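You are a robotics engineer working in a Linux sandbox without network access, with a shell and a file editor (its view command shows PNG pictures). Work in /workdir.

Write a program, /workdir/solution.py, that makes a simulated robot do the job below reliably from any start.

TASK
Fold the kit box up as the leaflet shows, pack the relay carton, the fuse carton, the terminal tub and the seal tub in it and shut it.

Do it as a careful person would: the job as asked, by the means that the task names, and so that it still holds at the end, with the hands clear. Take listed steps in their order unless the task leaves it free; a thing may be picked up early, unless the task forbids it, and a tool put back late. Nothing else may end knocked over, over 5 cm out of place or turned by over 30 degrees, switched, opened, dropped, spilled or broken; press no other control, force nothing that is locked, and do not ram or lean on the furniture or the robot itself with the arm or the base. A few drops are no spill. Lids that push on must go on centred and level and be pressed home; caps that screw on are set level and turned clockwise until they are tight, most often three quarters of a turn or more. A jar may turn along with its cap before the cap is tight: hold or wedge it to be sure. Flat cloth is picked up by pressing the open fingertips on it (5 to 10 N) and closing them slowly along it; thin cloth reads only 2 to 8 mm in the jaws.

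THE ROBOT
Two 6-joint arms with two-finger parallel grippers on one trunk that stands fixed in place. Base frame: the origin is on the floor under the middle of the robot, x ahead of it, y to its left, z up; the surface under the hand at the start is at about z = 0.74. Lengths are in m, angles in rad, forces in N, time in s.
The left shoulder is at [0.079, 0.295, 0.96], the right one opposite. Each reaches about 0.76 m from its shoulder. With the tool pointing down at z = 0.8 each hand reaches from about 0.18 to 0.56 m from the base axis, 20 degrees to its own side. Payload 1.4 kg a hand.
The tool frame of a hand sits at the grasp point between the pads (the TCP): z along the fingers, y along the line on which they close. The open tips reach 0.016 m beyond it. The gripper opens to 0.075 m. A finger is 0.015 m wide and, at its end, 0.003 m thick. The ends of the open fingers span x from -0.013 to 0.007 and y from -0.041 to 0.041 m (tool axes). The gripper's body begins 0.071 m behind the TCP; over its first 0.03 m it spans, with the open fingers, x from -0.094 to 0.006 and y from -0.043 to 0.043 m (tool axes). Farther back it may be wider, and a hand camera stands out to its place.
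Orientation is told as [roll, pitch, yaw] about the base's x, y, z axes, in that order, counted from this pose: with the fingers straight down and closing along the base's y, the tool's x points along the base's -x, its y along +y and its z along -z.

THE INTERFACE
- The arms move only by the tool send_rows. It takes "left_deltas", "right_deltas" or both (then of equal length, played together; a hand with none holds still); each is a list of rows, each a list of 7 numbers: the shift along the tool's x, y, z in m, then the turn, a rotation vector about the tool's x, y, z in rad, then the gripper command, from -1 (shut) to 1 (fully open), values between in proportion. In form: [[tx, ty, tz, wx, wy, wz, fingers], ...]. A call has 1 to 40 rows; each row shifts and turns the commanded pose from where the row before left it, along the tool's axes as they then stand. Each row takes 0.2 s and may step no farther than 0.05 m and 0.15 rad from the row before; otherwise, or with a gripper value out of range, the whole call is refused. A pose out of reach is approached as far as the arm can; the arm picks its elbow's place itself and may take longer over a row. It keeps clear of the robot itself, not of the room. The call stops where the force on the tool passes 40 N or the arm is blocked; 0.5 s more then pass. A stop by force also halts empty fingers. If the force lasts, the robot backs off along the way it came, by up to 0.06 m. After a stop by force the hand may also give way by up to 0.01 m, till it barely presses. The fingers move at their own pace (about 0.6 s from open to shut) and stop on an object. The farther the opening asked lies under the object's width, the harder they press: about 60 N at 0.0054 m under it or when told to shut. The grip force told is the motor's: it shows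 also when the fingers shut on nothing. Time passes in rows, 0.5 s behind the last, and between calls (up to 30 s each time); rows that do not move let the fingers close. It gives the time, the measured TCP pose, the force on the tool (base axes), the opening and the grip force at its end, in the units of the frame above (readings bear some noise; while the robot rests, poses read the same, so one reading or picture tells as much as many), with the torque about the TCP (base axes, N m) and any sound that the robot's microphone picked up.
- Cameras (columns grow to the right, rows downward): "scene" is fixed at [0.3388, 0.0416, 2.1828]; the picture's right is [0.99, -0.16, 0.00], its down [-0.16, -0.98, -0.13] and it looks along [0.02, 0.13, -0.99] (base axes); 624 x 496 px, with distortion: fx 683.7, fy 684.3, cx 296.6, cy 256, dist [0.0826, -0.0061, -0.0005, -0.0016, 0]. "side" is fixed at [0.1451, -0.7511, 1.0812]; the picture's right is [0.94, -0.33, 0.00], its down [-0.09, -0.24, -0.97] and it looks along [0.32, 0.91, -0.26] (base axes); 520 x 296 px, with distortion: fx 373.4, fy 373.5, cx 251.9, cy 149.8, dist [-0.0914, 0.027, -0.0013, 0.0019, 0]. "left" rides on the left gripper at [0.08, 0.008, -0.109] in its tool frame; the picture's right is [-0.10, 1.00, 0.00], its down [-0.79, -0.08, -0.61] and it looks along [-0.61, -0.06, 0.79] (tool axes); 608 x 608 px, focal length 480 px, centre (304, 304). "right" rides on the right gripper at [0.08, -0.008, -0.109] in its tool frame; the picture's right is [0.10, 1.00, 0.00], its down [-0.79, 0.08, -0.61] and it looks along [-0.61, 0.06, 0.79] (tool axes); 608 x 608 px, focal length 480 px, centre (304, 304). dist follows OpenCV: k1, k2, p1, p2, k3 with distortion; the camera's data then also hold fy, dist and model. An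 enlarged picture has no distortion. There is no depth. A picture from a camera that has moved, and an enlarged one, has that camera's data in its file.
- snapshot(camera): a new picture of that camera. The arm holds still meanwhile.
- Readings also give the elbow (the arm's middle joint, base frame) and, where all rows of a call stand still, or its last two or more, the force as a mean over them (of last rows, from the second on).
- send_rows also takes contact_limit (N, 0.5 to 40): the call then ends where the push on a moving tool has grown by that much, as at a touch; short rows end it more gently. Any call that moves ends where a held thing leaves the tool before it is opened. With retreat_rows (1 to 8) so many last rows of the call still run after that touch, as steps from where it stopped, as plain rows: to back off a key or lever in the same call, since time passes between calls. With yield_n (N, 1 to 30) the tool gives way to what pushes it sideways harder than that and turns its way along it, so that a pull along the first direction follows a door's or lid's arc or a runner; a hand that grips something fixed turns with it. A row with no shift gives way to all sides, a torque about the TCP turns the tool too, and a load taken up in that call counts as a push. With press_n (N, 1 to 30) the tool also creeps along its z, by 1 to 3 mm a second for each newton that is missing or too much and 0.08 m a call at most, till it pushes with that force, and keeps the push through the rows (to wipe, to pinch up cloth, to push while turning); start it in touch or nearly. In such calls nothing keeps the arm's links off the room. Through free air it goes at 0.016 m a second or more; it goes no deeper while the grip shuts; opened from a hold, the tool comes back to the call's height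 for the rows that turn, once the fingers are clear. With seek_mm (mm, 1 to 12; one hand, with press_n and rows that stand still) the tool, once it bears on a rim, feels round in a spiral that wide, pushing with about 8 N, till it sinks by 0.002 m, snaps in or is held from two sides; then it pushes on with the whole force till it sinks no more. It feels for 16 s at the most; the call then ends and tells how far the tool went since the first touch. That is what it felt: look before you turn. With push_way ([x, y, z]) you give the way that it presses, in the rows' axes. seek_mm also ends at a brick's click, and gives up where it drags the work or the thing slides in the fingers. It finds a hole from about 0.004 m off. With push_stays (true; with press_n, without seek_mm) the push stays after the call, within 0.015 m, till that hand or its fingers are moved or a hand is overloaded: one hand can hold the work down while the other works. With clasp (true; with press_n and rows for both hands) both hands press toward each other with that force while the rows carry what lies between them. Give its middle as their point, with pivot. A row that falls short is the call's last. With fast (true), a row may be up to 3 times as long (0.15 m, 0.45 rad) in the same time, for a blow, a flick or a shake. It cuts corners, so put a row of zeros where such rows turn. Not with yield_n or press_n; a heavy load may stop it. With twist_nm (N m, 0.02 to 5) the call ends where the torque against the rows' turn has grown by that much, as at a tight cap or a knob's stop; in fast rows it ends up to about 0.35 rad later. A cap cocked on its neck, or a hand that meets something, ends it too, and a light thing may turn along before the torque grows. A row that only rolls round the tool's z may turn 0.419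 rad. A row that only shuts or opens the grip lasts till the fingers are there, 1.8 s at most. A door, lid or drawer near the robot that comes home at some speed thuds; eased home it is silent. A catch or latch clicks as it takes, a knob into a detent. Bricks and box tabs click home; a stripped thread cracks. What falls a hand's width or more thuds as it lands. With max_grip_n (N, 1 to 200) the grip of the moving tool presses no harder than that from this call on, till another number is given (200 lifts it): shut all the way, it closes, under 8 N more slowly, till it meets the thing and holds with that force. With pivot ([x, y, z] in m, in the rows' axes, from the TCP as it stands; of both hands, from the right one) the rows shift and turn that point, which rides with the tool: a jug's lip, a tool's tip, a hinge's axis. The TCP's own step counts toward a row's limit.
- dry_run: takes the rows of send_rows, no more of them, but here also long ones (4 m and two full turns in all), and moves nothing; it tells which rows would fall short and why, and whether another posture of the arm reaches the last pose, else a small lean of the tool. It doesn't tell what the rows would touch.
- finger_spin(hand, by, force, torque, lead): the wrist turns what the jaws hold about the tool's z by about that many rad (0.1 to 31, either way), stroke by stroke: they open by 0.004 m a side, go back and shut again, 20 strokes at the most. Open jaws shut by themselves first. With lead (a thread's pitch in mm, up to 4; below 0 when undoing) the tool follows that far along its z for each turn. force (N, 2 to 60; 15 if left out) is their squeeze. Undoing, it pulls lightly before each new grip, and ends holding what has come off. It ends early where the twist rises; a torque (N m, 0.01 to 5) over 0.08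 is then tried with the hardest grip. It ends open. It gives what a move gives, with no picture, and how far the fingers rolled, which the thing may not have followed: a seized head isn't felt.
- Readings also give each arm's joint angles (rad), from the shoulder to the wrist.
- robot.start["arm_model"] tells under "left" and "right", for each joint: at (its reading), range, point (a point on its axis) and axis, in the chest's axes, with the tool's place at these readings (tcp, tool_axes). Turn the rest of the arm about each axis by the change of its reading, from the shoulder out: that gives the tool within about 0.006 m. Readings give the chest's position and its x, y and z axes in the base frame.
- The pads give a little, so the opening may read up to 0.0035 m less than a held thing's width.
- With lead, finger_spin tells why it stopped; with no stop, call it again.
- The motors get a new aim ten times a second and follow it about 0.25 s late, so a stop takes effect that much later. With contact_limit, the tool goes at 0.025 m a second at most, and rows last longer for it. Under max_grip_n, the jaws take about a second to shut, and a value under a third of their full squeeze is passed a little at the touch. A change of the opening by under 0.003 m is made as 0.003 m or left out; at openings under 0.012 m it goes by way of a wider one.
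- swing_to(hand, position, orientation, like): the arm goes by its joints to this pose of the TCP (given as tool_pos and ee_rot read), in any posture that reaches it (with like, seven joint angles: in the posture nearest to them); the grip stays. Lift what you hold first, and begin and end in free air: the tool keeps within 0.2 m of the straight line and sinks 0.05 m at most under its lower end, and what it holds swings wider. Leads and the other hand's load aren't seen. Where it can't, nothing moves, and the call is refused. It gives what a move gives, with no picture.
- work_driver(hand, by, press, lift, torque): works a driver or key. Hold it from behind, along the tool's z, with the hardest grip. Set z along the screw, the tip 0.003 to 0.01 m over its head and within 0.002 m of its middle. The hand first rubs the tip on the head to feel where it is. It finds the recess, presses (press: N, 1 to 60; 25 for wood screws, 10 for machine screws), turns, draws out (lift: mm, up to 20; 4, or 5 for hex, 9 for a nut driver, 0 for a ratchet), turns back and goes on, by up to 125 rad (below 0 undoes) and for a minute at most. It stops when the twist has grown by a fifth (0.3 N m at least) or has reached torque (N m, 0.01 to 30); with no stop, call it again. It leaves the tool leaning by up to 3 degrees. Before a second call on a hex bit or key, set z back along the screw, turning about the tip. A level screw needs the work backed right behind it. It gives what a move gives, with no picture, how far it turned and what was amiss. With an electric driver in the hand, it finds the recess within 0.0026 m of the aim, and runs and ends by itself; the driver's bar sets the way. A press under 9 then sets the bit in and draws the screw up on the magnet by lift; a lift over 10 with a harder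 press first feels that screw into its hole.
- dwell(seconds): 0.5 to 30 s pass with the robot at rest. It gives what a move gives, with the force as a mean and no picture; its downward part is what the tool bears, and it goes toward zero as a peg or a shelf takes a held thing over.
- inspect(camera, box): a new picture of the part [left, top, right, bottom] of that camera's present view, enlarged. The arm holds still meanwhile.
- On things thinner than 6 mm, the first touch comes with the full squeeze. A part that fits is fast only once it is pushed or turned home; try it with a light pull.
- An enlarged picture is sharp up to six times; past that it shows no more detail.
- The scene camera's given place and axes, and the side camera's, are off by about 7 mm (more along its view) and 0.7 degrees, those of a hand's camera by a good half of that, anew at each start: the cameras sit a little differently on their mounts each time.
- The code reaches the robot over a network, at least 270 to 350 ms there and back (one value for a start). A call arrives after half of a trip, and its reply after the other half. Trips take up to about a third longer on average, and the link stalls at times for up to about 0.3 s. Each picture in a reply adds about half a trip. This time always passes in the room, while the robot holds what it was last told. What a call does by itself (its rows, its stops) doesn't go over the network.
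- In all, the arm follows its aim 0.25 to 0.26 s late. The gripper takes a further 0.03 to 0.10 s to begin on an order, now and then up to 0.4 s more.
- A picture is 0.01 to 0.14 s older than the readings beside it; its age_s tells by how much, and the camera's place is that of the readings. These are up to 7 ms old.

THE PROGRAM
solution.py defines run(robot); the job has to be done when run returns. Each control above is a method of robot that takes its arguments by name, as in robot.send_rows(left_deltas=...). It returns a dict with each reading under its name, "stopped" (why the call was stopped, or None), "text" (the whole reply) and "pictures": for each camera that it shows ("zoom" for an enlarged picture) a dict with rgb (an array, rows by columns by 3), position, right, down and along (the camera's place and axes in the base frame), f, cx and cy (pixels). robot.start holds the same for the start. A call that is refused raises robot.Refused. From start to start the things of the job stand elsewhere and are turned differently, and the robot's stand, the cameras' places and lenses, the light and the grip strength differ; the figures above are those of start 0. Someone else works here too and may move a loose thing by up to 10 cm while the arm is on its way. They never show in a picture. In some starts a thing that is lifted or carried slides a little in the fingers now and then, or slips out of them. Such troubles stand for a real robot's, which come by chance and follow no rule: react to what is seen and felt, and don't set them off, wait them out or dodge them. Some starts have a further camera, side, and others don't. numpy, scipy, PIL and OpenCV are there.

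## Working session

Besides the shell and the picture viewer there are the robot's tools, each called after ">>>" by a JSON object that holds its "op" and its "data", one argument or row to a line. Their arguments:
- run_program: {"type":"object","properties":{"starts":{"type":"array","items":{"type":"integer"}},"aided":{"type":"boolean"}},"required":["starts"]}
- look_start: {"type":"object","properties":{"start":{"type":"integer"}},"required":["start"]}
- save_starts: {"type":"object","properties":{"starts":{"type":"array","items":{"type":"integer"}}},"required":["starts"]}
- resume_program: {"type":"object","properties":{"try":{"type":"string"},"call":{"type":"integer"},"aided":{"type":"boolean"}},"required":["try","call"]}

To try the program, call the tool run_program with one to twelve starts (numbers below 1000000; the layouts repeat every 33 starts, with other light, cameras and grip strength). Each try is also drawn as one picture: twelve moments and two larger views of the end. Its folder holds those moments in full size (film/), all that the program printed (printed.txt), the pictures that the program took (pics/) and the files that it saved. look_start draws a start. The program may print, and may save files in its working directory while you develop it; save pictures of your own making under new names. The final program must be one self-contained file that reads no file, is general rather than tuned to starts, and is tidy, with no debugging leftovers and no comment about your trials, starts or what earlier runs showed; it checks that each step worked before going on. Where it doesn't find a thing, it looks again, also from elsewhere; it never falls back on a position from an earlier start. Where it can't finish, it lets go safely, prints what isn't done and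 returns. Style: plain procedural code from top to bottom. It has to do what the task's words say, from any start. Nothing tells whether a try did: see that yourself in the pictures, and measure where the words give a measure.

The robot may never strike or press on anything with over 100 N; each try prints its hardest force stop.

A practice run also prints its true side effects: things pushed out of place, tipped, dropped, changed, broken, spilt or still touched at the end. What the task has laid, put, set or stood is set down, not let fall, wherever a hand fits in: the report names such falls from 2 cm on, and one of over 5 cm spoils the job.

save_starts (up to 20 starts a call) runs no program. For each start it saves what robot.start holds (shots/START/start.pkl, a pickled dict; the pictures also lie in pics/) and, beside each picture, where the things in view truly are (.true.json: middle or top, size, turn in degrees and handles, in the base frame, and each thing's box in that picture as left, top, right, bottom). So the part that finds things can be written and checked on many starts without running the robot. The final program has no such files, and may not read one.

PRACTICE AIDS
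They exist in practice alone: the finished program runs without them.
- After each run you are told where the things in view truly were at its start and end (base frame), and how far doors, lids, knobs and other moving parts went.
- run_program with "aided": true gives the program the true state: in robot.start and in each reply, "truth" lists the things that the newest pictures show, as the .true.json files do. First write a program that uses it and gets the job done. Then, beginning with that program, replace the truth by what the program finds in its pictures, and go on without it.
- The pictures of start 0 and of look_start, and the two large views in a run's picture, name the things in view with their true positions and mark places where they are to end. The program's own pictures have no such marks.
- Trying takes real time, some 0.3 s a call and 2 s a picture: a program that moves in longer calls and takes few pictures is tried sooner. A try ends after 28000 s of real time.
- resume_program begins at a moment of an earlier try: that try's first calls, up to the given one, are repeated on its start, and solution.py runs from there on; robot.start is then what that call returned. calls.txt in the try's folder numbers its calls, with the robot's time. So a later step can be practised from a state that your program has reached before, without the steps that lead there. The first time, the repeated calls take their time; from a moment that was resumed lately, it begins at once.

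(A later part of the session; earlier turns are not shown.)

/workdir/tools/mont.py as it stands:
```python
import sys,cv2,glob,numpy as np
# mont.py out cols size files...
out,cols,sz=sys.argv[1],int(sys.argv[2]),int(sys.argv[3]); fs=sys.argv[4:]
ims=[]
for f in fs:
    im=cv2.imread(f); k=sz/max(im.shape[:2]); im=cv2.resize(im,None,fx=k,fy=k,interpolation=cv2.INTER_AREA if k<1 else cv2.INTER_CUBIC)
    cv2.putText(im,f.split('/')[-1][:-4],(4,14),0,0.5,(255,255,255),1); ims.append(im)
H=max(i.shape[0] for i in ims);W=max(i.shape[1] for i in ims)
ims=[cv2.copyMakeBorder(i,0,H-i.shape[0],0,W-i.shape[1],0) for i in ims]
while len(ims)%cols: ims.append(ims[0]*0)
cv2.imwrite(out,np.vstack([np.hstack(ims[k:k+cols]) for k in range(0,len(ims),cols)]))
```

```bash
cd /workdir && cat dev/moves.py dev/go.py dev/dbg.py; cat tools/seg.sh tools/lg.sh tools/sum.sh
```

```text
import core
from core import *
from steps import *
from items import *

# ---------------------------------------------------------------- bringing the box where the arms can work on it

VIEWS = [  # place of the fingertips (mm) and stance from which a hand's camera looks at the blank
    ((60, 30, 130), (-60, -30, 15)), ((60, 40, 90), (-100, 0, 25)), ((60, 10, 110), (-10, -90, 10)),
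    ((100, 20, 50), (-80, 0, 35)), ((40, 60, 60), (-50, -60, 15))]
ALONGSIDE = [(0.437, -0.025, -92), (0.435, -0.04, -94), (0.4, -0.07, -98), (0.385, -0.12, -101), (0.375, -0.16, -105)]
PLACES = {  # for each part of the job, places for the box (x, y, yaw), from the one that the arms reach best
    'sides': ALONGSIDE + [(0.365, -0.212, -94)],
    'left ears': ALONGSIDE + [(0.333, -0.188, -114)],
    'right ears': ALONGSIDE + [(0.405, -0.195, -112)],
    'front': [(0.437, -0.025, -92), (0.435, -0.04, -94), (0.435, -0.11, -95), (0.43, -0.16, -97), (0.435, -0.21, -93)],
    'lid': [(0.385, 0, -92), (0.37, -0.06, -95), (0.34, -0.12, -95), (0.32, -0.18, -95)],
    'wings': [(0.385, 0, -92), (0.37, -0.04, -95), (0.355, -0.05, -93), (0.328, -0.048, -88)],
    'shut': [(0.385, 0, -92), (0.37, -0.04, -95), (0.365, -0.1, -94), (0.365, -0.16, -93)],
}
BLANK = RIM_POINT[::5]
BESIDE_WALL = np.vstack([BLANK, [-0.17, 0.18, 0.085], [-0.23, 0.09, 0.06]])
TAKEN_UP = {  # points that the box and the hands reach on the leaflet's side
    'sides': BESIDE_WALL, 'left ears': BESIDE_WALL, 'right ears': BESIDE_WALL,
    'front': np.vstack([BLANK, [-0.24, -0.04, 0.016]]), 'lid': BLANK,
    'wings': np.linspace((-0.34, 0.135, 0.05), (0.1, 0.135, 0.05), 20), 'shut': np.linspace((-0.085, 0.185, 0.1), (0.085, 0.185, 0.1), 9)}
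MIDDLE = frame(p=(0, 0.055, 0))
GRIPS = [  # two points of the blank's edge (mm) with their outward bearings, and the force that squeezes them
    (((129.3, 45), 0), ((-129.3, 45), 180), 7), (((129.3, 50), 0), ((-129.3, -25), 180), 7),
    (((129.3, -25), 0), ((-129.3, 50), 180), 7), (((0, 267.3), 90), ((0, -156.2), -90), 5),
    (((50, 267.3), 90), ((-48, -159.2), -90), 5), (((-50, 267.3), 90), ((48, -159.2), -90), 5),
    (((129.3, 38), 0), ((-127.2, -85), 180), 6)]
TURNING_SPOTS = [(0.41, -0.03), (0.41, -0.12), (0.45, -0.06)]
Hold = collections.namedtuple('Hold', 'point outward along tilt')


def calibrate(hand, count):
    """Look at the flat blank from several sides, to learn where the hand and its camera truly are."""
    middle = box_place() @ MIDDLE
    upright = place_of(min(middle[0, 3] - 0.055, 0.43), np.clip(middle[1, 3], -0.2, 0.2), -90)
    seen = 0
    for k, (place, stance) in enumerate(VIEWS * 2):
        M = upright @ inv(box_place()) @ step(hand, place, stance).pose
        while joint_room(hand, M) < 0.25 and np.linalg.norm((M[:3, 3] - SHOULDER[hand])[:2]) > 0.33:
            M = shifted(M, 0.01 * unit((SHOULDER[hand] - M[:3, 3]) * [1, 1, 0]))
        while stand_gaps(hand_points(M, 75)).min() < 0.05:
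            M = shifted(M, [-0.01, 0, 0])
        if joint_room(hand, M) < 0.1 or room_gap(hand_points(M, 75)) < 0.03:
            continue
        travel(hand, Step(M, 75), speed=0.22)
        if not S.calibrated[hand]:
            absorb_fingertips(hand, take(hand))
        if look(hand):
            seen, S.calibrated[hand] = seen + 1, S.calibrated[hand] or seen > 0
        elif k % 2:
            withdraw(hand)
            locate()
        if seen == count:
            return withdraw(hand)
    raise Unfinished("the %s hand's camera could not make out the blank" % hand)


def locate(*doubtful, earlier=None):
    """Find the box from above and read these folds afresh; if need be, search the bench for it, also as folded earlier."""
    box_may_have_moved(0.006, 0.04)
    if look('scene', *doubtful):
        return
    withdraw(*HANDS)
    x, P = S.x.copy(), S.P.copy()
    for turn, names in ((30, doubtful), (60, doubtful), (180, doubtful), (30, NAMES[1:])):
        for folds in [x[FOLDS]] if earlier is None else [x[FOLDS], earlier]:
            S.x, S.P = x.copy(), P.copy()
            S.x[FOLDS] = folds
            search_box(turn)
            if look('scene', *names):
                return
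    raise Unfinished('the box could not be made out')


def outline_gap(B):
    """How far the flat blank would be from the leaflet's stand at this place."""
    return stand_gaps(apply(B, BLANK)).min()


def best_place(part):
    """The place for a part of the job that the arms reach best, on the bench and clear of the leaflet."""
    for A, B in zip(PLACES[part], PLACES[part][1:]):
        for x, y, yaw in np.linspace(A, B, 8):
            x = max(x, S.edge + (0.07 if part in ('wings', 'shut') else 0.075))
            if x > 0.42 and 0.142 < x - S.edge < 0.178:
                x = S.edge + (0.142 if S.edge > 0.278 else 0.178)
            place = place_of(x, y, yaw)
            if stand_gaps(apply(place, TAKEN_UP[part])).min() > 0.018:
                return place
    return place


def is_at(place, far=0.012, angle=4):
    return all(np.less(apart(box_place(), place), (far, angle * DEG)))


def way_through(*corners):
    """Places of the flat blank as its middle goes through these corners (x, y, yaw), giving way to the leaflet's stand."""
    way, least = [box_place()], min(0.015, outline_gap(box_place()))
    for A, B in zip(corners, corners[1:]):
        count = int(max(np.linalg.norm(np.subtract(A, B)[:2]) / 0.015, abs(A[2] - B[2]) / 6)) + 1
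        way += [give_way(place_of(*corner) @ inv(MIDDLE), BLANK, least) for corner in np.linspace(A, B, count + 1)[1:]]
    return way


def on_edge(hold, out=0, z=0, force=(0, 0, 0)):
    """The outer finger's pad at a point of the blank's edge."""
    outward, aside = (np.array([cos(b), sin(b), 0]) for b in (hold.outward, hold.along))
    lean = 11 * outward + hold.tilt * aside
    stance = hold.along, np.arctan2(lean[1], lean[0]) / DEG, np.linalg.norm(lean)
    return step('right', np.r_[hold.point, z + 6 * sin(hold.tilt)] + out * outward, stance, 36, hold.outward, force)


def longest_hold(hand, point, outward, way):
    """For how many places of a way a hand can keep its pad on this point of the edge, and how it holds it then."""
    along = min((outward - 90, outward + 90), key=lambda b: cos(b + yaw_of(way[0])))
    best = 0, None
    for hold in (Hold(point, outward, along, tilt) for tilt in (0, 14, 28)):
        held, count = inv(box_place()) @ on_edge(hold).pose, 0
        for B in way:
            if joint_room(hand, shifted(B @ held, 0.03 * UP)) < 0.15 or room_gap(hand_points(B @ held, 36)) < 0.02:
                break
            count += 1
        if count > best[0] and apply(way[0], np.r_[point, 0] * MM)[0] > S.edge + 0.02:
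            best = count, hold
    return best


def best_grip(way):
    """The holds with which the two hands get farthest along a way: how many places, the holds and the squeeze."""
    best = 1, None, 0
    for one, other, squeeze in GRIPS:
        for edges in ((one, other), (other, one)):
            count, holds = len(way), {}
            for hand, edge in zip(HANDS, edges):
                if count > best[0]:
                    count, holds[hand] = longest_hold(hand, *edge, way[:count])
            if count > best[0]:
                best = count, holds, squeeze
    return best


def carries_needed(way):
    count = best_grip(way)[0]
    return np.inf if count == 1 else 1 if count == len(way) else 1 + carries_needed(way[count - 1:])


def way_to(place):
    """The way to a place that takes the fewest carries: straight there, or with the blank turned about where there is room."""
    A, B = ((*(M @ MIDDLE)[:2, 3], yaw_of(M)) for M in (box_place(), place))
    turn = wrap((B[2] - A[2]) * DEG) / DEG
    options = []
    for yaw in A[2] + np.array([turn, turn - 360 * np.sign(turn)][:1 + (abs(turn) > 120)]):
        for corners in [[]] + [[(x, y, A[2]), (x, y, yaw)] for x, y in TURNING_SPOTS if x > S.edge + 0.08]:
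            way = way_through(A, *corners, (*B[:2], yaw))
            options.append((carries_needed(way) + len(way) / 25, way))
            if options[0][0] < 3:
                return way
    cost, way = min(options, key=lambda option: option[0])
    if np.isinf(cost):
        raise Unfinished('the blank could not be brought within reach')
    return way


def carry_blank(way):
    """Squeeze the flat blank between a finger of each hand and carry it along a way as far as they can."""
    count, holds, squeeze = best_grip(way)
    core.trace('carry %d of %d %s' % (count, len(way), list(map(tuple, holds.values()))))  #dev

    def both(*steps):
        paths = {}
        for hand in HANDS:
            inward = unit(np.r_[np.subtract(holds[OTHER[hand]].point, holds[hand].point), 0])
            paths[hand] = [on_edge(holds[hand], out, z, push * inward - down * UP) for out, z, push, down in steps]
        return paths
    for hand in HANDS:
        travel(hand, *both((10, 55, 0, 0), (10, 30, 0, 0))[hand])
        look_before(hand)
    follow(both((5, 12, 0, 0), (4, 6, 0, 0)), 0.05)
    settle(HANDS, 0.0015, 2)
    follow(both((4, 0, 0, 0), (4, 0, 0, 5)), 0.03)
    follow(both((4, 0, squeeze / 2, 5), (3, 0, squeeze, 5), (2, 0, squeeze, 2)), 0.02, rest=2)
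    if max(map(astray, HANDS)) < 0.025:
        paths = both((0, 0, squeeze, 0), (0, 10, squeeze, 0))
        for B in way[1:count]:
            put_estimate(B)
            for hand, path in both((0, 10, squeeze, 0)).items():
                paths[hand] += path
        follow(paths, 0.05, 0.25)
    if max(map(astray, HANDS)) < 0.025:
        settle(HANDS, 0.004, 2)
        follow(both((0, 1, squeeze, 0), (0, 1, 0, 0), (10, 2, 0, 0)), 0.04)
    follow(both((12, 45, 0, 0)))
    box_may_have_moved(0.01, 0.06)


def lay_out():
    """Bring the flat blank to its place for folding, with the other things out of the way."""
    for _ in range(12):
        places = [best_place(part) for part in PLACES]
        there = is_at(places[0])
        way = [box_place()] if there else way_to(places[0])
        make_room(way + places)
        locate()
        if not is_at(way[0]):
            continue
        if there:
            return
        try:
            carry_blank(way)
        except Lost:
            release(*HANDS)
        withdraw(*HANDS)
        locate()
    raise Unfinished('the blank could not be brought within reach')


def move_by_wall(place):
    """Pinch a side wall and draw the box to a place."""
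    hand = 'right' if min(S.x[1], place[1, 3]) < -0.03 else 'left'
    take_wall(hand)
    follow({hand: [on_wall(hand, 30, 0)]}, 0.05)
    shift_box(hand, place)
    follow({hand: [on_wall(hand, 23, 0)]}, 0.05)
    set_grip(hand, 30)
    follow({hand: [on_wall(hand, 85, 30)]})
"""development driver: stages with checkpoints"""
from dbg import *
import dbg, main, traceback, glob, subprocess
def find_ck(robot):
    t=robot.start['clock']
    out=subprocess.run('grep -H CHECKPOINT /workdir/runs/0[6-9]*/log.txt /workdir/runs/[1-9]*/log.txt',shell=True,capture_output=True,text=True).stdout
    best=None
    for l in out.splitlines():
        w=l.split(); 
        if abs(float(w[w.index('clock')+1])-t)<4:
            p=os.path.dirname(l.split(':')[0])+'/ck_%s.pkl'%w[2]; st=pickle.load(open(p,'rb'))[1]
            if 'left_tool_pos' not in robot.start or np.allclose(st['now']['left_tool_pos'],robot.start['left_tool_pos'],atol=1e-3): best=p,w[2]
    return best
def go(robot,last=None,first=None,ck=None):
    names=[f.__name__ for _,f in main.STAGES]; k=0
    if ck: load(robot,glob.glob('/workdir/runs/'+ck)[0]); k=names.index(first)
    elif robot.start['clock']>1:
        p,name=find_ck(robot); load(robot,p); k=names.index(first or name)+(first is None); log('FROM',p)
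    else: begin(Wrap(robot))
    try:
        for _,f in main.STAGES[k:names.index(last)+1 if last else 99]:
            main.carry_out(f); log('STAGE',f.__name__,status([])); save(f.__name__)
        print('done',status([]))
    except Unfinished as e: log('UNFINISHED',e); print('UNFINISHED',e); release(*HANDS); withdraw(*HANDS)
    except Exception: log('CRASH',traceback.format_exc()); print('CRASH',traceback.format_exc()[-300:])
"""development wrapper: logging, overlays, checkpoints"""
import pickle,os,time,json,sys
import core
from core import *
np.set_printoptions(precision=1,suppress=True,linewidth=190)
TRUE={'rside':'right side','lside':'left side','rfe':'right front ear','lfe':'left front ear','rbe':'right back ear','lbe':'left back ear','front':'front wall','top':'wall top','inner':'inner wall','back':'back wall','lid':'lid','rwing':'right lid wing','lwing':'left lid wing','flap':'lid flap'}
D=types.SimpleNamespace(strict=False,n=0,truth={},seen={},f=None,t0=time.time())
def log(*a):
    if D.f is None: D.f=open('log.txt','a')
    print('[%d]'%D.n,*a,file=D.f); D.f.flush()
class Wrap:
    def __init__(s,r): s.r=r; s.start=r.start; s.Refused=r.Refused; s.see(r.start)
    def see(s,r):
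        D.seen={t['name']:t for t in r.get('truth',[])} or D.seen; D.truth.update(D.seen)
    def __getattr__(s,k):
        def f(**kw):
            D.n+=1
            r=getattr(s.r,k)(**kw); s.see(r)
            if r.get('stopped'): log('STOPPED',r['stopped'])
            ex=[l for l in r['text'].split('\n') if not l.startswith(('clock','stops so far','stopped in row','left_','right_','chest','left joints','right joints'))]
            if ex and k not in('inspect','snapshot','dry_run'): log('TEXT',str(ex)[:220])
            if k=='send_rows' and 'out of reach' in r['text'] and D.strict: raise SystemExit('short')
            return r
        return f
def tang(): return {n:D.seen['kit box '+m]['now'] for n,m in TRUE.items() if 'kit box '+m in D.seen}
def tbox():
    b=D.truth.get('kit box'); return (b['centre'],b['yaw'],b['tilt']) if b else None
def inbox(h): return inv(at(0,0,0,np.eye(3)))@tip(h)
def show(tag='',hands=HANDS):
    log(tag,*['%s %s F%s'%(h[0],inbox(h)[:3,3]*1000,np.array(S.now[h+'_wrist_force'])) for h in hands],' '.join('%s=%.0f'%kv for kv in tang().items() if abs(kv[1])>=1),tbox())
def overlay(camera,p,x=None,k=1,edges=True):
    x=S.x if x is None else x
    im=p['rgb'][:,:,::-1].copy(); C=camera_pose(camera,p,x); F=panel_frames(box_pose(x),x[FOLDS])
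    if k!=1: im=cv2.resize(im,None,fx=k,fy=k,interpolation=cv2.INTER_CUBIC)
    for i,o in enumerate(OUTLINES):
        P=apply(F[i],np.c_[o,np.zeros(len(o))])
        if ((P-C[:3,3])@C[:3,2]).min()>0.01: cv2.polylines(im,[np.round(((project(p,C,P)+0.5)*k-0.5)*16).astype(np.int32)],True,(0,255,255),1,cv2.LINE_AA,4)
    if edges:
        for u in card_edges(camera,p,C)[0]: im[int((u[1]+.5)*k),int((u[0]+.5)*k)]=(255,0,255)
    for h in HANDS:
        for s in(-1,1):
            u=project(p,C,apply(tip(h),[0.0055,s*(S.now[h+'_gripper_width']/2+.001),0])); cv2.circle(im,tuple(int(v) for v in np.clip((u+.5)*k,-999,9999)),2,(0,0,255),-1)
    return im
def state(): return {k:v for k,v in vars(S).items() if k!='robot'}
core.checkpoint=lambda n:save(n)
_absorb=core.absorb; _look=core.look; _take=core.take; _close=core.take_close
def keep(f):
    def g(*a): D.pic=f(*a); D.before=pickle.dumps({k:v for k,v in state().items() if k not in('scene','now','spots')}); return D.pic
    return g
core.take=take=keep(_take); core.take_close=take_close=keep(_close)
def look_(camera,*a):
    os.makedirs('ov',exist_ok=True); t0={h:inbox(h)[:3,3] for h in HANDS}; t=time.process_time(); S.last_fit=(0,0,0)
    ok=_look(camera,*a); ta=tang(); p=D.pic; t=time.process_time()-t
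    st=pickle.loads(D.before); st['now']={k:v for k,v in S.now.items() if k!='pictures'}
    pickle.dump((camera,p,a,{},st,dict(D.seen)),open('ov/%03d.pkl'%D.n,'wb'))
    log('look',camera,ok,'fit %.2f n%d r%.0f'%S.last_fit,'c%.0f'%contradiction(S.x,*evidence(camera,p)),*[(inbox(h)[:3,3]-t0[h])*1000 for h in HANDS if h==camera],'box',S.x[:2]*1000,'%.1f'%(S.x[5]/DEG),tboxs()," ".join('%s=%.0f/%s'%(n,fold(n),'%.0f'%ta[n] if n in ta else '?') for n in NAMES[1:] if abs(fold(n))>1.5 or abs(ta.get(n,0))>1.5))
    cv2.imwrite('ov/%03d.jpg'%D.n,overlay(camera,p)); return ok
core.look=look=look_
_note=core.note
def note_(r):
    _note(r)
    if 'left_tool_pos' in r:
        with open('lag.pkl','ab') as f: pickle.dump((D.n,dict(S.aim),dict(S.q),{k:v for k,v in r.items() if k.startswith(('left_','right_','clock'))}),f)
core.note=note=note_
def save(name):
    pickle.dump((D.n,state(),D.truth),open('ck_%s.pkl'%name,'wb')); log('CHECKPOINT',name,'call',D.n,'clock',S.now['clock'],'real %.0f'%(time.time()-D.t0))
def load(robot,path):
    D.n,st,D.truth=pickle.load(open(path,'rb')); S.adrift=set(HANDS); S.vain_spot=frame(); S.vain_grasps=[]; vars(S).update(st); S.robot=Wrap(robot)
    if 'grip' in st and 'width' not in st:
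        S.width={h:(g+1)*37.5 for h,g in S.grip.items()}; S.goal={h:Step(M,S.width[h],st.get('push',{}).get(h,np.zeros(3))) for h,M in S.goal.items()}
def use_truth(doubt=1.0):
    for n,a in tang().items(): expect(n,a,doubt)
def lean_of(h):
    z=-inbox(h)[:3,2]; return np.array([np.arctan2(z[0],z[2]),np.arctan2(z[1],z[2])])/DEG
def status(hands=HANDS):
    B=inv(at(0,0,0,np.eye(3)))
    return ' '.join('%s%s e%s F%s w%.0f'%(h[0].upper(),inbox(h)[:3,3]*1000,(inbox(h)[:3,3]-(B@S.goal[h].pose)[:3,3])*1000 if h in S.goal else '',(rz(S.x[5]).T@np.array(S.now[h+'_wrist_force'])).round().astype(int),S.now[h+'_gripper_width']*1000) for h in hands)+' | '+' '.join('%s=%.0f'%kv for kv in tang().items() if abs(kv[1])>=1)+' '+tboxs()
def tboxs():
    b=tbox(); return '(%.0f %.0f %.0f y%.0f t%.0f)'%(*(np.array(b[0])*1000),b[1],b[2]) if b else ''
_follow=core.follow
def follow_(paths,*a,**kw):
    r=_follow(paths,*a,**kw); log(sys._getframe(1).f_code.co_name,status(paths)); return r
core.follow=follow=follow_
def peek(tag=''):
    p=take_close(apply(box_pose(),[0,0.03,0.03]),0.2); cv2.imwrite('peek%03d.jpg'%D.n,p['rgb'][:,:,::-1]); log('peek',tag,status([]))

core.trace=lambda tag: log(tag,status([]),'t%.0f real %.0f'%(S.now['clock'],time.time()-D.t0))
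def stepwise(mod,snap=None):
    """run every step of a follow as its own call, for finer logs"""
    def f(paths,*a,**kw):
        n=max(map(len,paths.values())); name=sys._getframe(1).f_code.co_name
        for k in range(n):
            r=_follow({h:[p[min(k,len(p)-1)]] for h,p in paths.items()},*a,**kw); log(name,k,status(paths))
        if snap: cv2.imwrite('side%03d.jpg'%D.n,take(snap)['rgb'][:,:,::-1])
        return r
    mod.follow=f
def report(name,f):
    t=D.truth.get(name)
    log('ITEM',name,None if f is None else '%s y%.0f %s m%.1f'%(f.centre*1000,f.yaw/DEG,f.size,f.misfit),'true',t and (t['centre'],t['yaw'],t['tilt']))
core.report=report

_settle=core.settle
def settle_(hands,*a,**kw):
    r=_settle(hands,*a,**kw); log('settle',status(hands)); return r
core.settle=settle=settle_
def load_ov(robot,run,n):
    """state as it was just before look n of a run; resume at call n"""
    import glob
    load(robot,sorted(glob.glob('/workdir/runs/%s/ck_*.pkl'%run))[0])
    camera,p,a,_,st,seen=pickle.load(open('/workdir/runs/%s/ov/%03d.pkl'%(run,n),'rb'))
    vars(S).update(st); D.n=n; D.seen=seen; D.truth.update(seen)
def load_lag(robot,run,ck,n):
    """estimator from an earlier checkpoint, commanded poses as they were at call n"""
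    load(robot,'/workdir/runs/%s/ck_%s.pkl'%(run,ck)); f=open('/workdir/runs/%s/lag.pkl'%run,'rb')
    while True:
        k,aim,q,r=pickle.load(f)
        if k>n: break
        last=aim,q,r
    S.aim,S.q,r=last; S.now=dict(S.now,**r); S.goal={}; S.adrift=set(); D.n=n
    S.width={h:(0 if r[h+'_gripper_width']<0.003 else r[h+'_gripper_width']*1000) for h in HANDS}
#!/bin/bash
# seg.sh run 'from' 'to' width dropfolds grepv
for d in $(ls -d /workdir/runs/$1 2>/dev/null || ls -d /workdir/runs/$1*); do echo $d; awk "/$2/{f=1} f; /$3/{f=0}" $d/log.txt | grep -Ev "${6:-zzzz}" | sed -E "s/  */ /g; s/\[ /[/g; s/ \]/]/g; s/\.( |\])/\1/g; s/([0-9])\.[0-9]([] ])/\1\2/g; s/\b(${5:-zzz})=[-0-9~\/?]+ ?//g" | cut -c1-${4:-200}; done
#!/bin/bash
# lg.sh runprefix width dropfolds grep-v
for d in /workdir/runs/$1*; do echo $d; grep -Ev "${4:-zzzz}" $d/log.txt | sed -E "s/  */ /g; s/\[ /[/g; s/ \]/]/g; s/\.( |\])/\1/g; s/\b(${3:-zzz})=[-0-9~\/?]+ ?//g" | cut -c1-${2:-200}; done
#!/bin/bash
# sum.sh runprefix : retries, stops and failed looks
for d in /workdir/runs/$1*; do echo "== ${d##*_} $(grep -E "BEGIN|LOST|UNFIN|carry [0-9]" $d/log.txt | sed -E 's/ +\|.*//; s/ \[\(.*//; s/BEGIN //; s/raising the /R/; s/turning the /T/; s/ wall//; s/ ears in//; s/\[[0-9]+\] //; s/ of /\//; s/rolling the front/roll/; s/moving the box/mv/; s/folding the wings and the flap/W/; s/shutting the lid/shut/; s/carry /c/' | tr '\n' ' ')"; grep STOPPED $d/log.txt | grep -v "left the tool" | cut -c1-100; grep "look.*False" $d/log.txt | cut -c1-110; grep -c "out of reach" $d/log.txt | grep -v '^0' | sed 's/^/short:/'; done
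```

```bash
cd /workdir && tools/seg.sh 109_start455 'CHECKPOINT pack_all' 'zzzzz' 230 'rside|lside|rfe|lfe|rbe|lbe|front|top|inner' 'lift_hand|travel|TEXT' | head -90; python tools/mont.py /tmp/m.png 3 420 runs/109_start455/ov/563.jpg runs/109_start455/ov/587.jpg $(ls runs/109_start455/ov/6*.jpg | head -4)
```

```text
/workdir/runs/109_start455
[545] CHECKPOINT pack_all call 545 clock 1255 real 2548
[545] BEGIN shutting the lid | rwing=89 lwing=97 (418 12 741 y-88 t0) t1256 real 2548
[550] spread_walls L[-75 -18 56] e[-2 -0 -1] F[-3 -4 1] w0 R[71 -19 59] e[-1 -1 1] F[-1 1 2] w0 | lwing=97 (418 12 741 y-88 t0)
[551] look left True fit 0.83 n223 r5 c0 [0 0 0] box [407 3] -87 (418 12 741 y-88 t0) back=41/? lid=24/? rwing=98/? lwing=99/97 flap=77/?
[552] look right True fit 0.89 n225 r5 c0 [1 0 0] box [407 3] -87 (418 12 741 y-88 t0) back=41/? lid=24/? rwing=98/? lwing=99/97 flap=77/?
[553] spread_walls L[-83 -20 32] e[-4 -2 -0] F[7 2 -1] w0 R[81 -22 30] e[2 -4 -2] F[-7 3 -1] w0 | back=43 (418 13 742 y-88 t0)
[554] spread_walls L[-110 -17 84] e[-0 0 -0] F[2 3 -1] w0 R[107 -17 84] e[-2 0 -0] F[-1 3 -1] w0 | rwing=89 lwing=97 (418 13 741 y-88 t0)
[555] swing_lid L[-46 -62 60] e[-1 0 0] F[0 0 0] w35 R[59 152 91] e[-0 0 3] F[1 -9 2] w0 | lid=22 rwing=89 flap=68 (418 14 741 y-87 t0)
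[556] look left True fit 0.86 n316 r5 c0 [1 1 0] box [407 3] -87 (418 14 741 y-87 t0) back=41/? lid=24/22 rwing=98/89 lwing=99/? flap=77/68
[557] swing_lid L[-47 -63 32] e[-2 -0 -0] F[-1 0 1] w35 | lid=22 rwing=89 flap=68 (418 14 741 y-87 t0)
[559] swing_lid R[60 44 113] e[0 -2 -2] F[0 5 -1] w0 | lid=31 rwing=89 lwing=97 flap=68 (418 14 741 y-87 t0)
[561] swing_lid L[-46 -115 60] e[-1 -0 0] F[2 2 -1] w30 | back=85 lid=31 rwing=89 flap=68 (418 14 741 y-87 t0)
[562] swing_lid R[60 0 84] e[0 -4 -3] F[0 4 0] w0 | lid=61 rwing=89 flap=68 (415 12 741 y-89 t0)
[563] look left False fit 0.00 n0 r0 c53 [0 0 0] box [407 3] -87 (415 12 741 y-89 t0) back=90/? lid=63/61 rwing=98/89 lwing=99/? flap=77/68
[564] swing_lid R[138 138 97] e[-1 -1 -0] F[0 -4 0] w0 | lid=31 rwing=89 flap=68 (415 12 741 y-89 t0)
[569] look scene True fit 0.68 n351 r20 c0 box [404 3] -88 (415 12 741 y-89 t0) back=50/? lid=30/? rwing=98/89 lwing=99/97 flap=75/?
[569] BEGIN shutting the lid | rwing=89 lwing=97 (415 12 741 y-89 t0) t1313 real 2627
[574] spread_walls L[-74 -18 59] e[-1 -0 1] F[0 1 2] w0 R[71 -21 58] e[-1 -3 0] F[0 1 2] w0 | lwing=97 (415 12 741 y-89 t0)
[575] look left True fit 0.83 n215 r5 c0 [-0 -0 -0] box [404 3] -88 (415 12 741 y-89 t0) back=49/? lid=31/? rwing=98/? lwing=99/97 flap=75/?
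[576] look right True fit 0.89 n198 r5 c0 [1 0 -0] box [404 3] -88 (415 12 741 y-89 t0) back=48/? lid=31/? rwing=98/? lwing=99/97 flap=75/?
[577] spread_walls L[-83 -20 32] e[-4 -2 -0] F[7 2 -1] w0 R[81 -22 30] e[2 -4 -2] F[-7 3 -1] w0 | lwing=97 (415 12 742 y-89 t0)
[578] spread_walls L[-111 -17 85] e[-1 0 -0] F[2 3 -1] w0 R[108 -20 83] e[-2 -2 -1] F[-2 7 -1] w0 | rwing=89 lwing=97 (415 12 741 y-89 t0)
[579] swing_lid L[-47 -63 60] e[-2 -0 0] F[0 1 1] w35 R[56 129 103] e[-3 -1 0] F[2 -5 1] w0 | lid=31 rwing=89 flap=68 (415 12 741 y-89 t0)
[580] look left True fit 0.89 n352 r5 c0 [0 1 0] box [404 3] -89 (415 12 741 y-89 t0) back=48/? lid=32/31 rwing=98/89 lwing=99/? flap=75/68
[581] swing_lid L[-47 -63 33] e[-2 -0 1] F[0 -1 2] w35 | lid=31 rwing=89 flap=68 (415 12 741 y-89 t0)
[583] swing_lid R[60 42 112] e[0 -4 -4] F[0 2 0] w0 | lid=40 rwing=89 lwing=97 flap=68 (415 12 741 y-89 t0)
[585] swing_lid L[-47 -114 61] e[-2 0 1] F[2 2 -1] w30 | back=80 lid=40 rwing=89 flap=68 (415 12 741 y-89 t0)
[586] swing_lid R[61 -2 82] e[1 -7 -6] F[0 3 -1] w0 | lid=65 rwing=89 flap=68 (415 12 741 y-89 t0)
[587] look left False fit 0.00 n0 r0 c0 [0 0 0] box [404 3] -89 (415 12 741 y-89 t0) back=90/? lid=65/65 rwing=98/89 lwing=99/? flap=75/68
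[588] swing_lid R[139 139 98] e[-0 -1 0] F[-2 -1 0] w0 | lid=34 rwing=89 flap=68 (415 12 741 y-89 t0)
[593] look scene True fit 0.66 n347 r20 c0 box [403 4] -88 (415 12 741 y-89 t0) back=51/? lid=33/? rwing=98/89 lwing=99/97 flap=73/?
[593] BEGIN shutting the lid | rwing=89 lwing=97 (415 12 741 y-89 t0) t1364 real 2697
[598] spread_walls L[-73 -15 60] e[-0 2 2] F[0 1 2] w0 R[71 -19 58] e[-1 -1 0] F[0 0 2] w0 | lwing=98 (415 12 741 y-89 t0)
[599] look left True fit 0.81 n227 r5 c0 [0 0 0] box [403 4] -88 (415 12 741 y-89 t0) back=51/? lid=33/? rwing=98/? lwing=99/98 flap=73/?
[600] look right True fit 0.86 n194 r5 c0 [1 0 0] box [403 4] -88 (415 12 741 y-89 t0) back=51/? lid=33/? rwing=98/? lwing=99/98 flap=73/?
[601] spread_walls L[-84 -13 39] e[-5 4 6] F[5 2 2] w0 R[84 -22 31] e[5 -4 -1] F[-6 3 0] w0 | lwing=98 (413 11 741 y-88 t0)
[602] spread_walls L[-112 -18 85] e[-2 -0 0] F[2 2 -1] w0 R[108 -20 83] e[-1 -2 -1] F[-2 3 -1] w0 | rwing=89 lwing=98 (413 11 741 y-88 t0)
[603] swing_lid L[-47 -64 61] e[-2 -1 1] F[-1 0 0] w34 R[62 123 107] e[2 -0 -0] F[2 -4 0] w0 | lid=33 rwing=91 flap=68 (419 19 741 y-81 t0)
[604] look left True fit 0.91 n272 r37 c0 [-1 2 0] box [405 8] -81 (419 19 741 y-81 t0) back=51/? lid=33/33 rwing=98/91 lwing=99/? flap=73/68
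[605] swing_lid L[-48 -62 32] e[-3 0 0] F[0 1 2] w34 | lid=33 rwing=91 flap=68 (419 20 741 y-81 t0)
[607] swing_lid R[59 38 110] e[-0 -8 -5] F[0 5 -1] w0 | lid=26 rwing=96 (418 20 741 y-81 t0)
[609] swing_lid L[-48 -114 62] e[-3 0 2] F[2 2 -1] w30 | lid=26 rwing=96 flap=68 (418 20 741 y-81 t0)
[610] swing_lid R[63 -10 74] e[3 -15 -13] F[0 0 0] w0 | back=37 rwing=96 (418 20 741 y-81 t0)
[611] look left True fit 0.86 n65 r12 c0 [3 0 0] box [405 11] -81 (418 20 741 y-81 t0) back=91/37 lid=89/? rwing=98/96 lwing=99/? flap=73/?
[612] tuck_flap R[62 -9 76] e[2 -14 -12] F[1 -3 1] w0 | back=37 rwing=96 (418 20 741 y-81 t0)
[614] settle R[59 8 91] e[-0 3 2] F[0 0 -3] w0 | back=37 rwing=96 (418 20 741 y-81 t0)
[615] tuck_flap L[-22 -35 102] e[-2 0 0] F[1 1 2] w45 | back=37 rwing=96 (418 20 741 y-81 t0)
[616] tuck_flap L[-25 -43 83] e[-5 -2 -4] F[3 3 -1] w45 | rwing=96 (418 20 741 y-81 t0)
[617] tuck_flap R[-14 74 45] e[-6 -13 35] F[3 -6 9] w0 | back=28 lid=28 rwing=118 (401 37 741 y-62 t0)
[618] tuck_flap R[-12 66 30] e[-4 -8 20] F[3 -4 6] w0 | back=28 lid=27 rwing=114 (401 37 744 y-62 t2)
[619] tuck_flap L[-26 -34 80] e[-6 5 -2] F[3 2 1] w36 R[-12 65 30] e[-4 -9 20] F[4 -10 8] w0 | back=26 lid=26 rwing=115 (401 37 741 y-62 t0)
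[620] tuck_flap L[-26 -20 85] e[-6 16 3] F[3 3 0] w32 R[-12 63 30] e[-4 -11 20] F[2 -2 6] w0 | back=27 lid=26 rwing=115 (401 37 741 y-62 t0)
[621] tuck_flap L[-25 -22 84] e[-5 13 4] F[3 3 -2] w29 R[-13 62 29] e[-5 -13 19] F[4 -4 7] w0 | back=27 lid=26 rwing=115 (401 37 741 y-62 t0)
[622] tuck_flap L[-24 -24 79] e[-4 13 5] F[0 0 2] w29 R[-14 64 29] e[-6 -10 19] F[1 -3 5] w0 | back=27 lid=25 rwing=115 (401 37 741 y-62 t0)
[623] tuck_flap L[-24 -27 71] e[-4 11 4] F[1 1 1] w29 R[-14 63 29] e[-6 -11 19] F[0 5 3] w0 | back=27 lid=24 rwing=115 (401 37 741 y-62 t0)
[624] tuck_flap L[-24 -33 58] e[-4 8 2] F[-1 1 2] w32 R[-14 64 30] e[-6 -10 20] F[2 -7 3] w0 | back=27 rwing=115 (402 37 741 y-62 t0)
[625] tuck_flap L[-32 -54 34] e[-12 -6 -11] F[0 -1 1] w32 R[-13 66 30] e[-5 -21 20] F[-1 -2 3] w0 | back=28 rwing=116 (402 37 741 y-62 t0)
[626] wait | back=28 rwing=116 (402 37 741 y-62 t0) t1437 real 2801
[627] tuck_flap L[-21 -37 87] e[-1 0 -0] F[1 -1 -2] w32 R[58 76 67] e[-1 -15 7] F[0 -3 -1] w0 | back=36 rwing=96 (413 26 741 y-64 t0)
[630] check_lid L[-129 -20 87] e[0 -0 2] F[1 3 0] w75 | back=36 lid=25 lwing=97 (413 26 741 y-64 t0)
[631] look left True fit 0.79 n402 r40 c0 [7 37 1] box [401 15] -65 (413 26 741 y-64 t0) back=37/36 lid=22/25 rwing=98/? lwing=98/97 flap=86/?
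[636] look scene True fit 0.83 n383 r18 c0 box [401 16] -64 (413 26 741 y-64 t0) back=37/? lid=23/? rwing=100/96 lwing=98/97 flap=86/?
[636] UNFINISHED shutting the lid did not work
[637] release L[-172 3 86] e[-0 -0 0] F[1 0 -2] w0 | rwing=96 lwing=97 (413 26 741 y-64 t0)
[638] release R[172 -4 84] e[-0 0 0] F[2 1 0] w0 | rwing=96 lwing=97 (413 26 741 y-64 t0)
[640] release L[-183 3 121] e[-2 -0 1] F[1 -1 -2] w20 | rwing=96 lwing=97 (413 26 741 y-64 t0)
[642] release R[181 -5 116] e[1 0 -1] F[-2 -5 -1] w20 | rwing=96 lwing=97 (413 26 741 y-64 t0)
```

View /tmp/m.png

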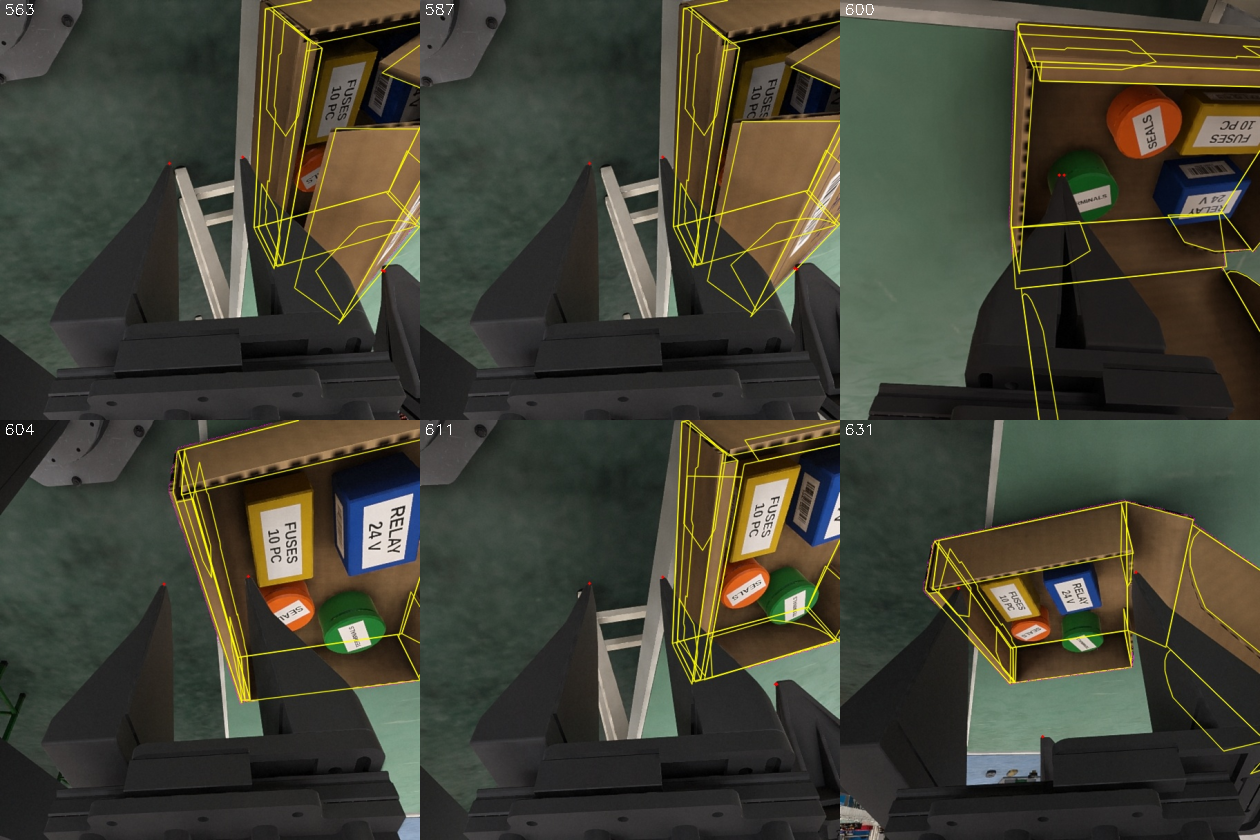

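```bash
cd /workdir && ls runs/109_start455/ov | tail -40 | tr '\n' ' '; python tools/mont.py /tmp/m.png 2 620 runs/109_start455/ov/569.jpg runs/109_start455/ov/593.jpg; grep -n "look" runs/109_start455/log.txt | tail -22 | head -8 | cut -c1-330
```

```text
518.jpg 518.pkl 523.jpg 523.pkl 536.jpg 536.pkl 541.jpg 541.pkl 551.jpg 551.pkl 552.jpg 552.pkl 556.jpg 556.pkl 563.jpg 563.pkl 569.jpg 569.pkl 575.jpg 575.pkl 576.jpg 576.pkl 580.jpg 580.pkl 587.jpg 587.pkl 593.jpg 593.pkl 599.jpg 599.pkl 600.jpg 600.pkl 604.jpg 604.pkl 611.jpg 611.pkl 631.jpg 631.pkl 636.jpg 636.pkl 478:[499] look left True fit 0.93 n343 r5 c0 [0.7 0.4 0.2] box [406.4   3.4] -87.8 (418 12 741 y-88 t0) rside=91/90 lside=88/92 rfe=90/90 lfe=90/90 rbe=91/91 lbe=91/90 front=92/89 top=87/91 inner=90/88 back=41/43 lid=24/? rwing=98/? lwing=103/? flap=74/?
482:[504] look scene True fit 0.73 n331 r17 c0 box [406.4   3.4] -87.8 (418 12 741 y-88 t0) rside=91/90 lside=88/92 rfe=90/90 lfe=90/90 rbe=91/? lbe=91/90 front=92/89 top=87/91 inner=90/88 back=41/? lid=24/? rwing=98/89 lwing=106/97 flap=75/?
495:[518] look right True fit 0.85 n425 r5 c0 [0.2 1.5 1.3] box [406.3   3.6] -87.9 (418 12 741 y-88 t0) rside=91/90 lside=90/? rfe=90/90 lfe=90/? rbe=91/91 lbe=91/90 front=92/89 top=86/91 inner=90/88 back=41/43 lid=25/22 rwing=98/89 lwing=106/? flap=75/?
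499:[523] look scene True fit 0.76 n332 r17 c0 box [406.3   3.5] -87.8 (418 12 741 y-88 t0) rside=91/90 lside=89/92 rfe=90/90 lfe=90/90 rbe=91/? lbe=91/90 front=92/89 top=86/91 inner=90/88 back=41/? lid=25/? rwing=98/89 lwing=106/97 flap=76/?
512:[536] look right True fit 0.69 n225 r5 c0 [-0.3  0.3 -0.4] box [406.4   3.6] -87.7 (418 12 741 y-88 t0) rside=91/90 lside=91/92 rfe=90/90 lfe=90/90 rbe=91/91 lbe=91/90 front=91/89 top=86/91 inner=90/88 back=41/43 lid=24/? rwing=98/? lwing=99/? flap=76/?
516:[541] look scene True fit 0.73 n335 r17 c0 box [407.1   3.7] -87.7 (418 12 741 y-88 t0) rside=91/90 lside=91/92 rfe=90/90 lfe=90/90 rbe=91/? lbe=91/90 front=91/89 top=86/91 inner=90/88 back=41/? lid=24/? rwing=98/89 lwing=99/97 flap=77/?
529:[551] look left True fit 0.83 n223 r5 c0 [0.2 0.4 0.2] box [407.    3.7] -87.8 (418 12 741 y-88 t0) rside=91/90 lside=91/92 rfe=90/90 lfe=90/90 rbe=91/91 lbe=91/90 front=91/89 top=86/91 inner=90/88 back=41/? lid=24/? rwing=98/? lwing=99/97 flap=77/?
530:[552] look right True fit 0.89 n225 r5 c0 [1.5 0.4 0. ] box [407.    3.8] -87.8 (418 12 741 y-88 t0) rside=91/90 lside=91/92 rfe=90/90 lfe=90/90 rbe=91/91 lbe=91/90 front=91/89 top=86/91 inner=90/88 back=41/? lid=24/? rwing=98/? lwing=99/97 flap=77/?
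```

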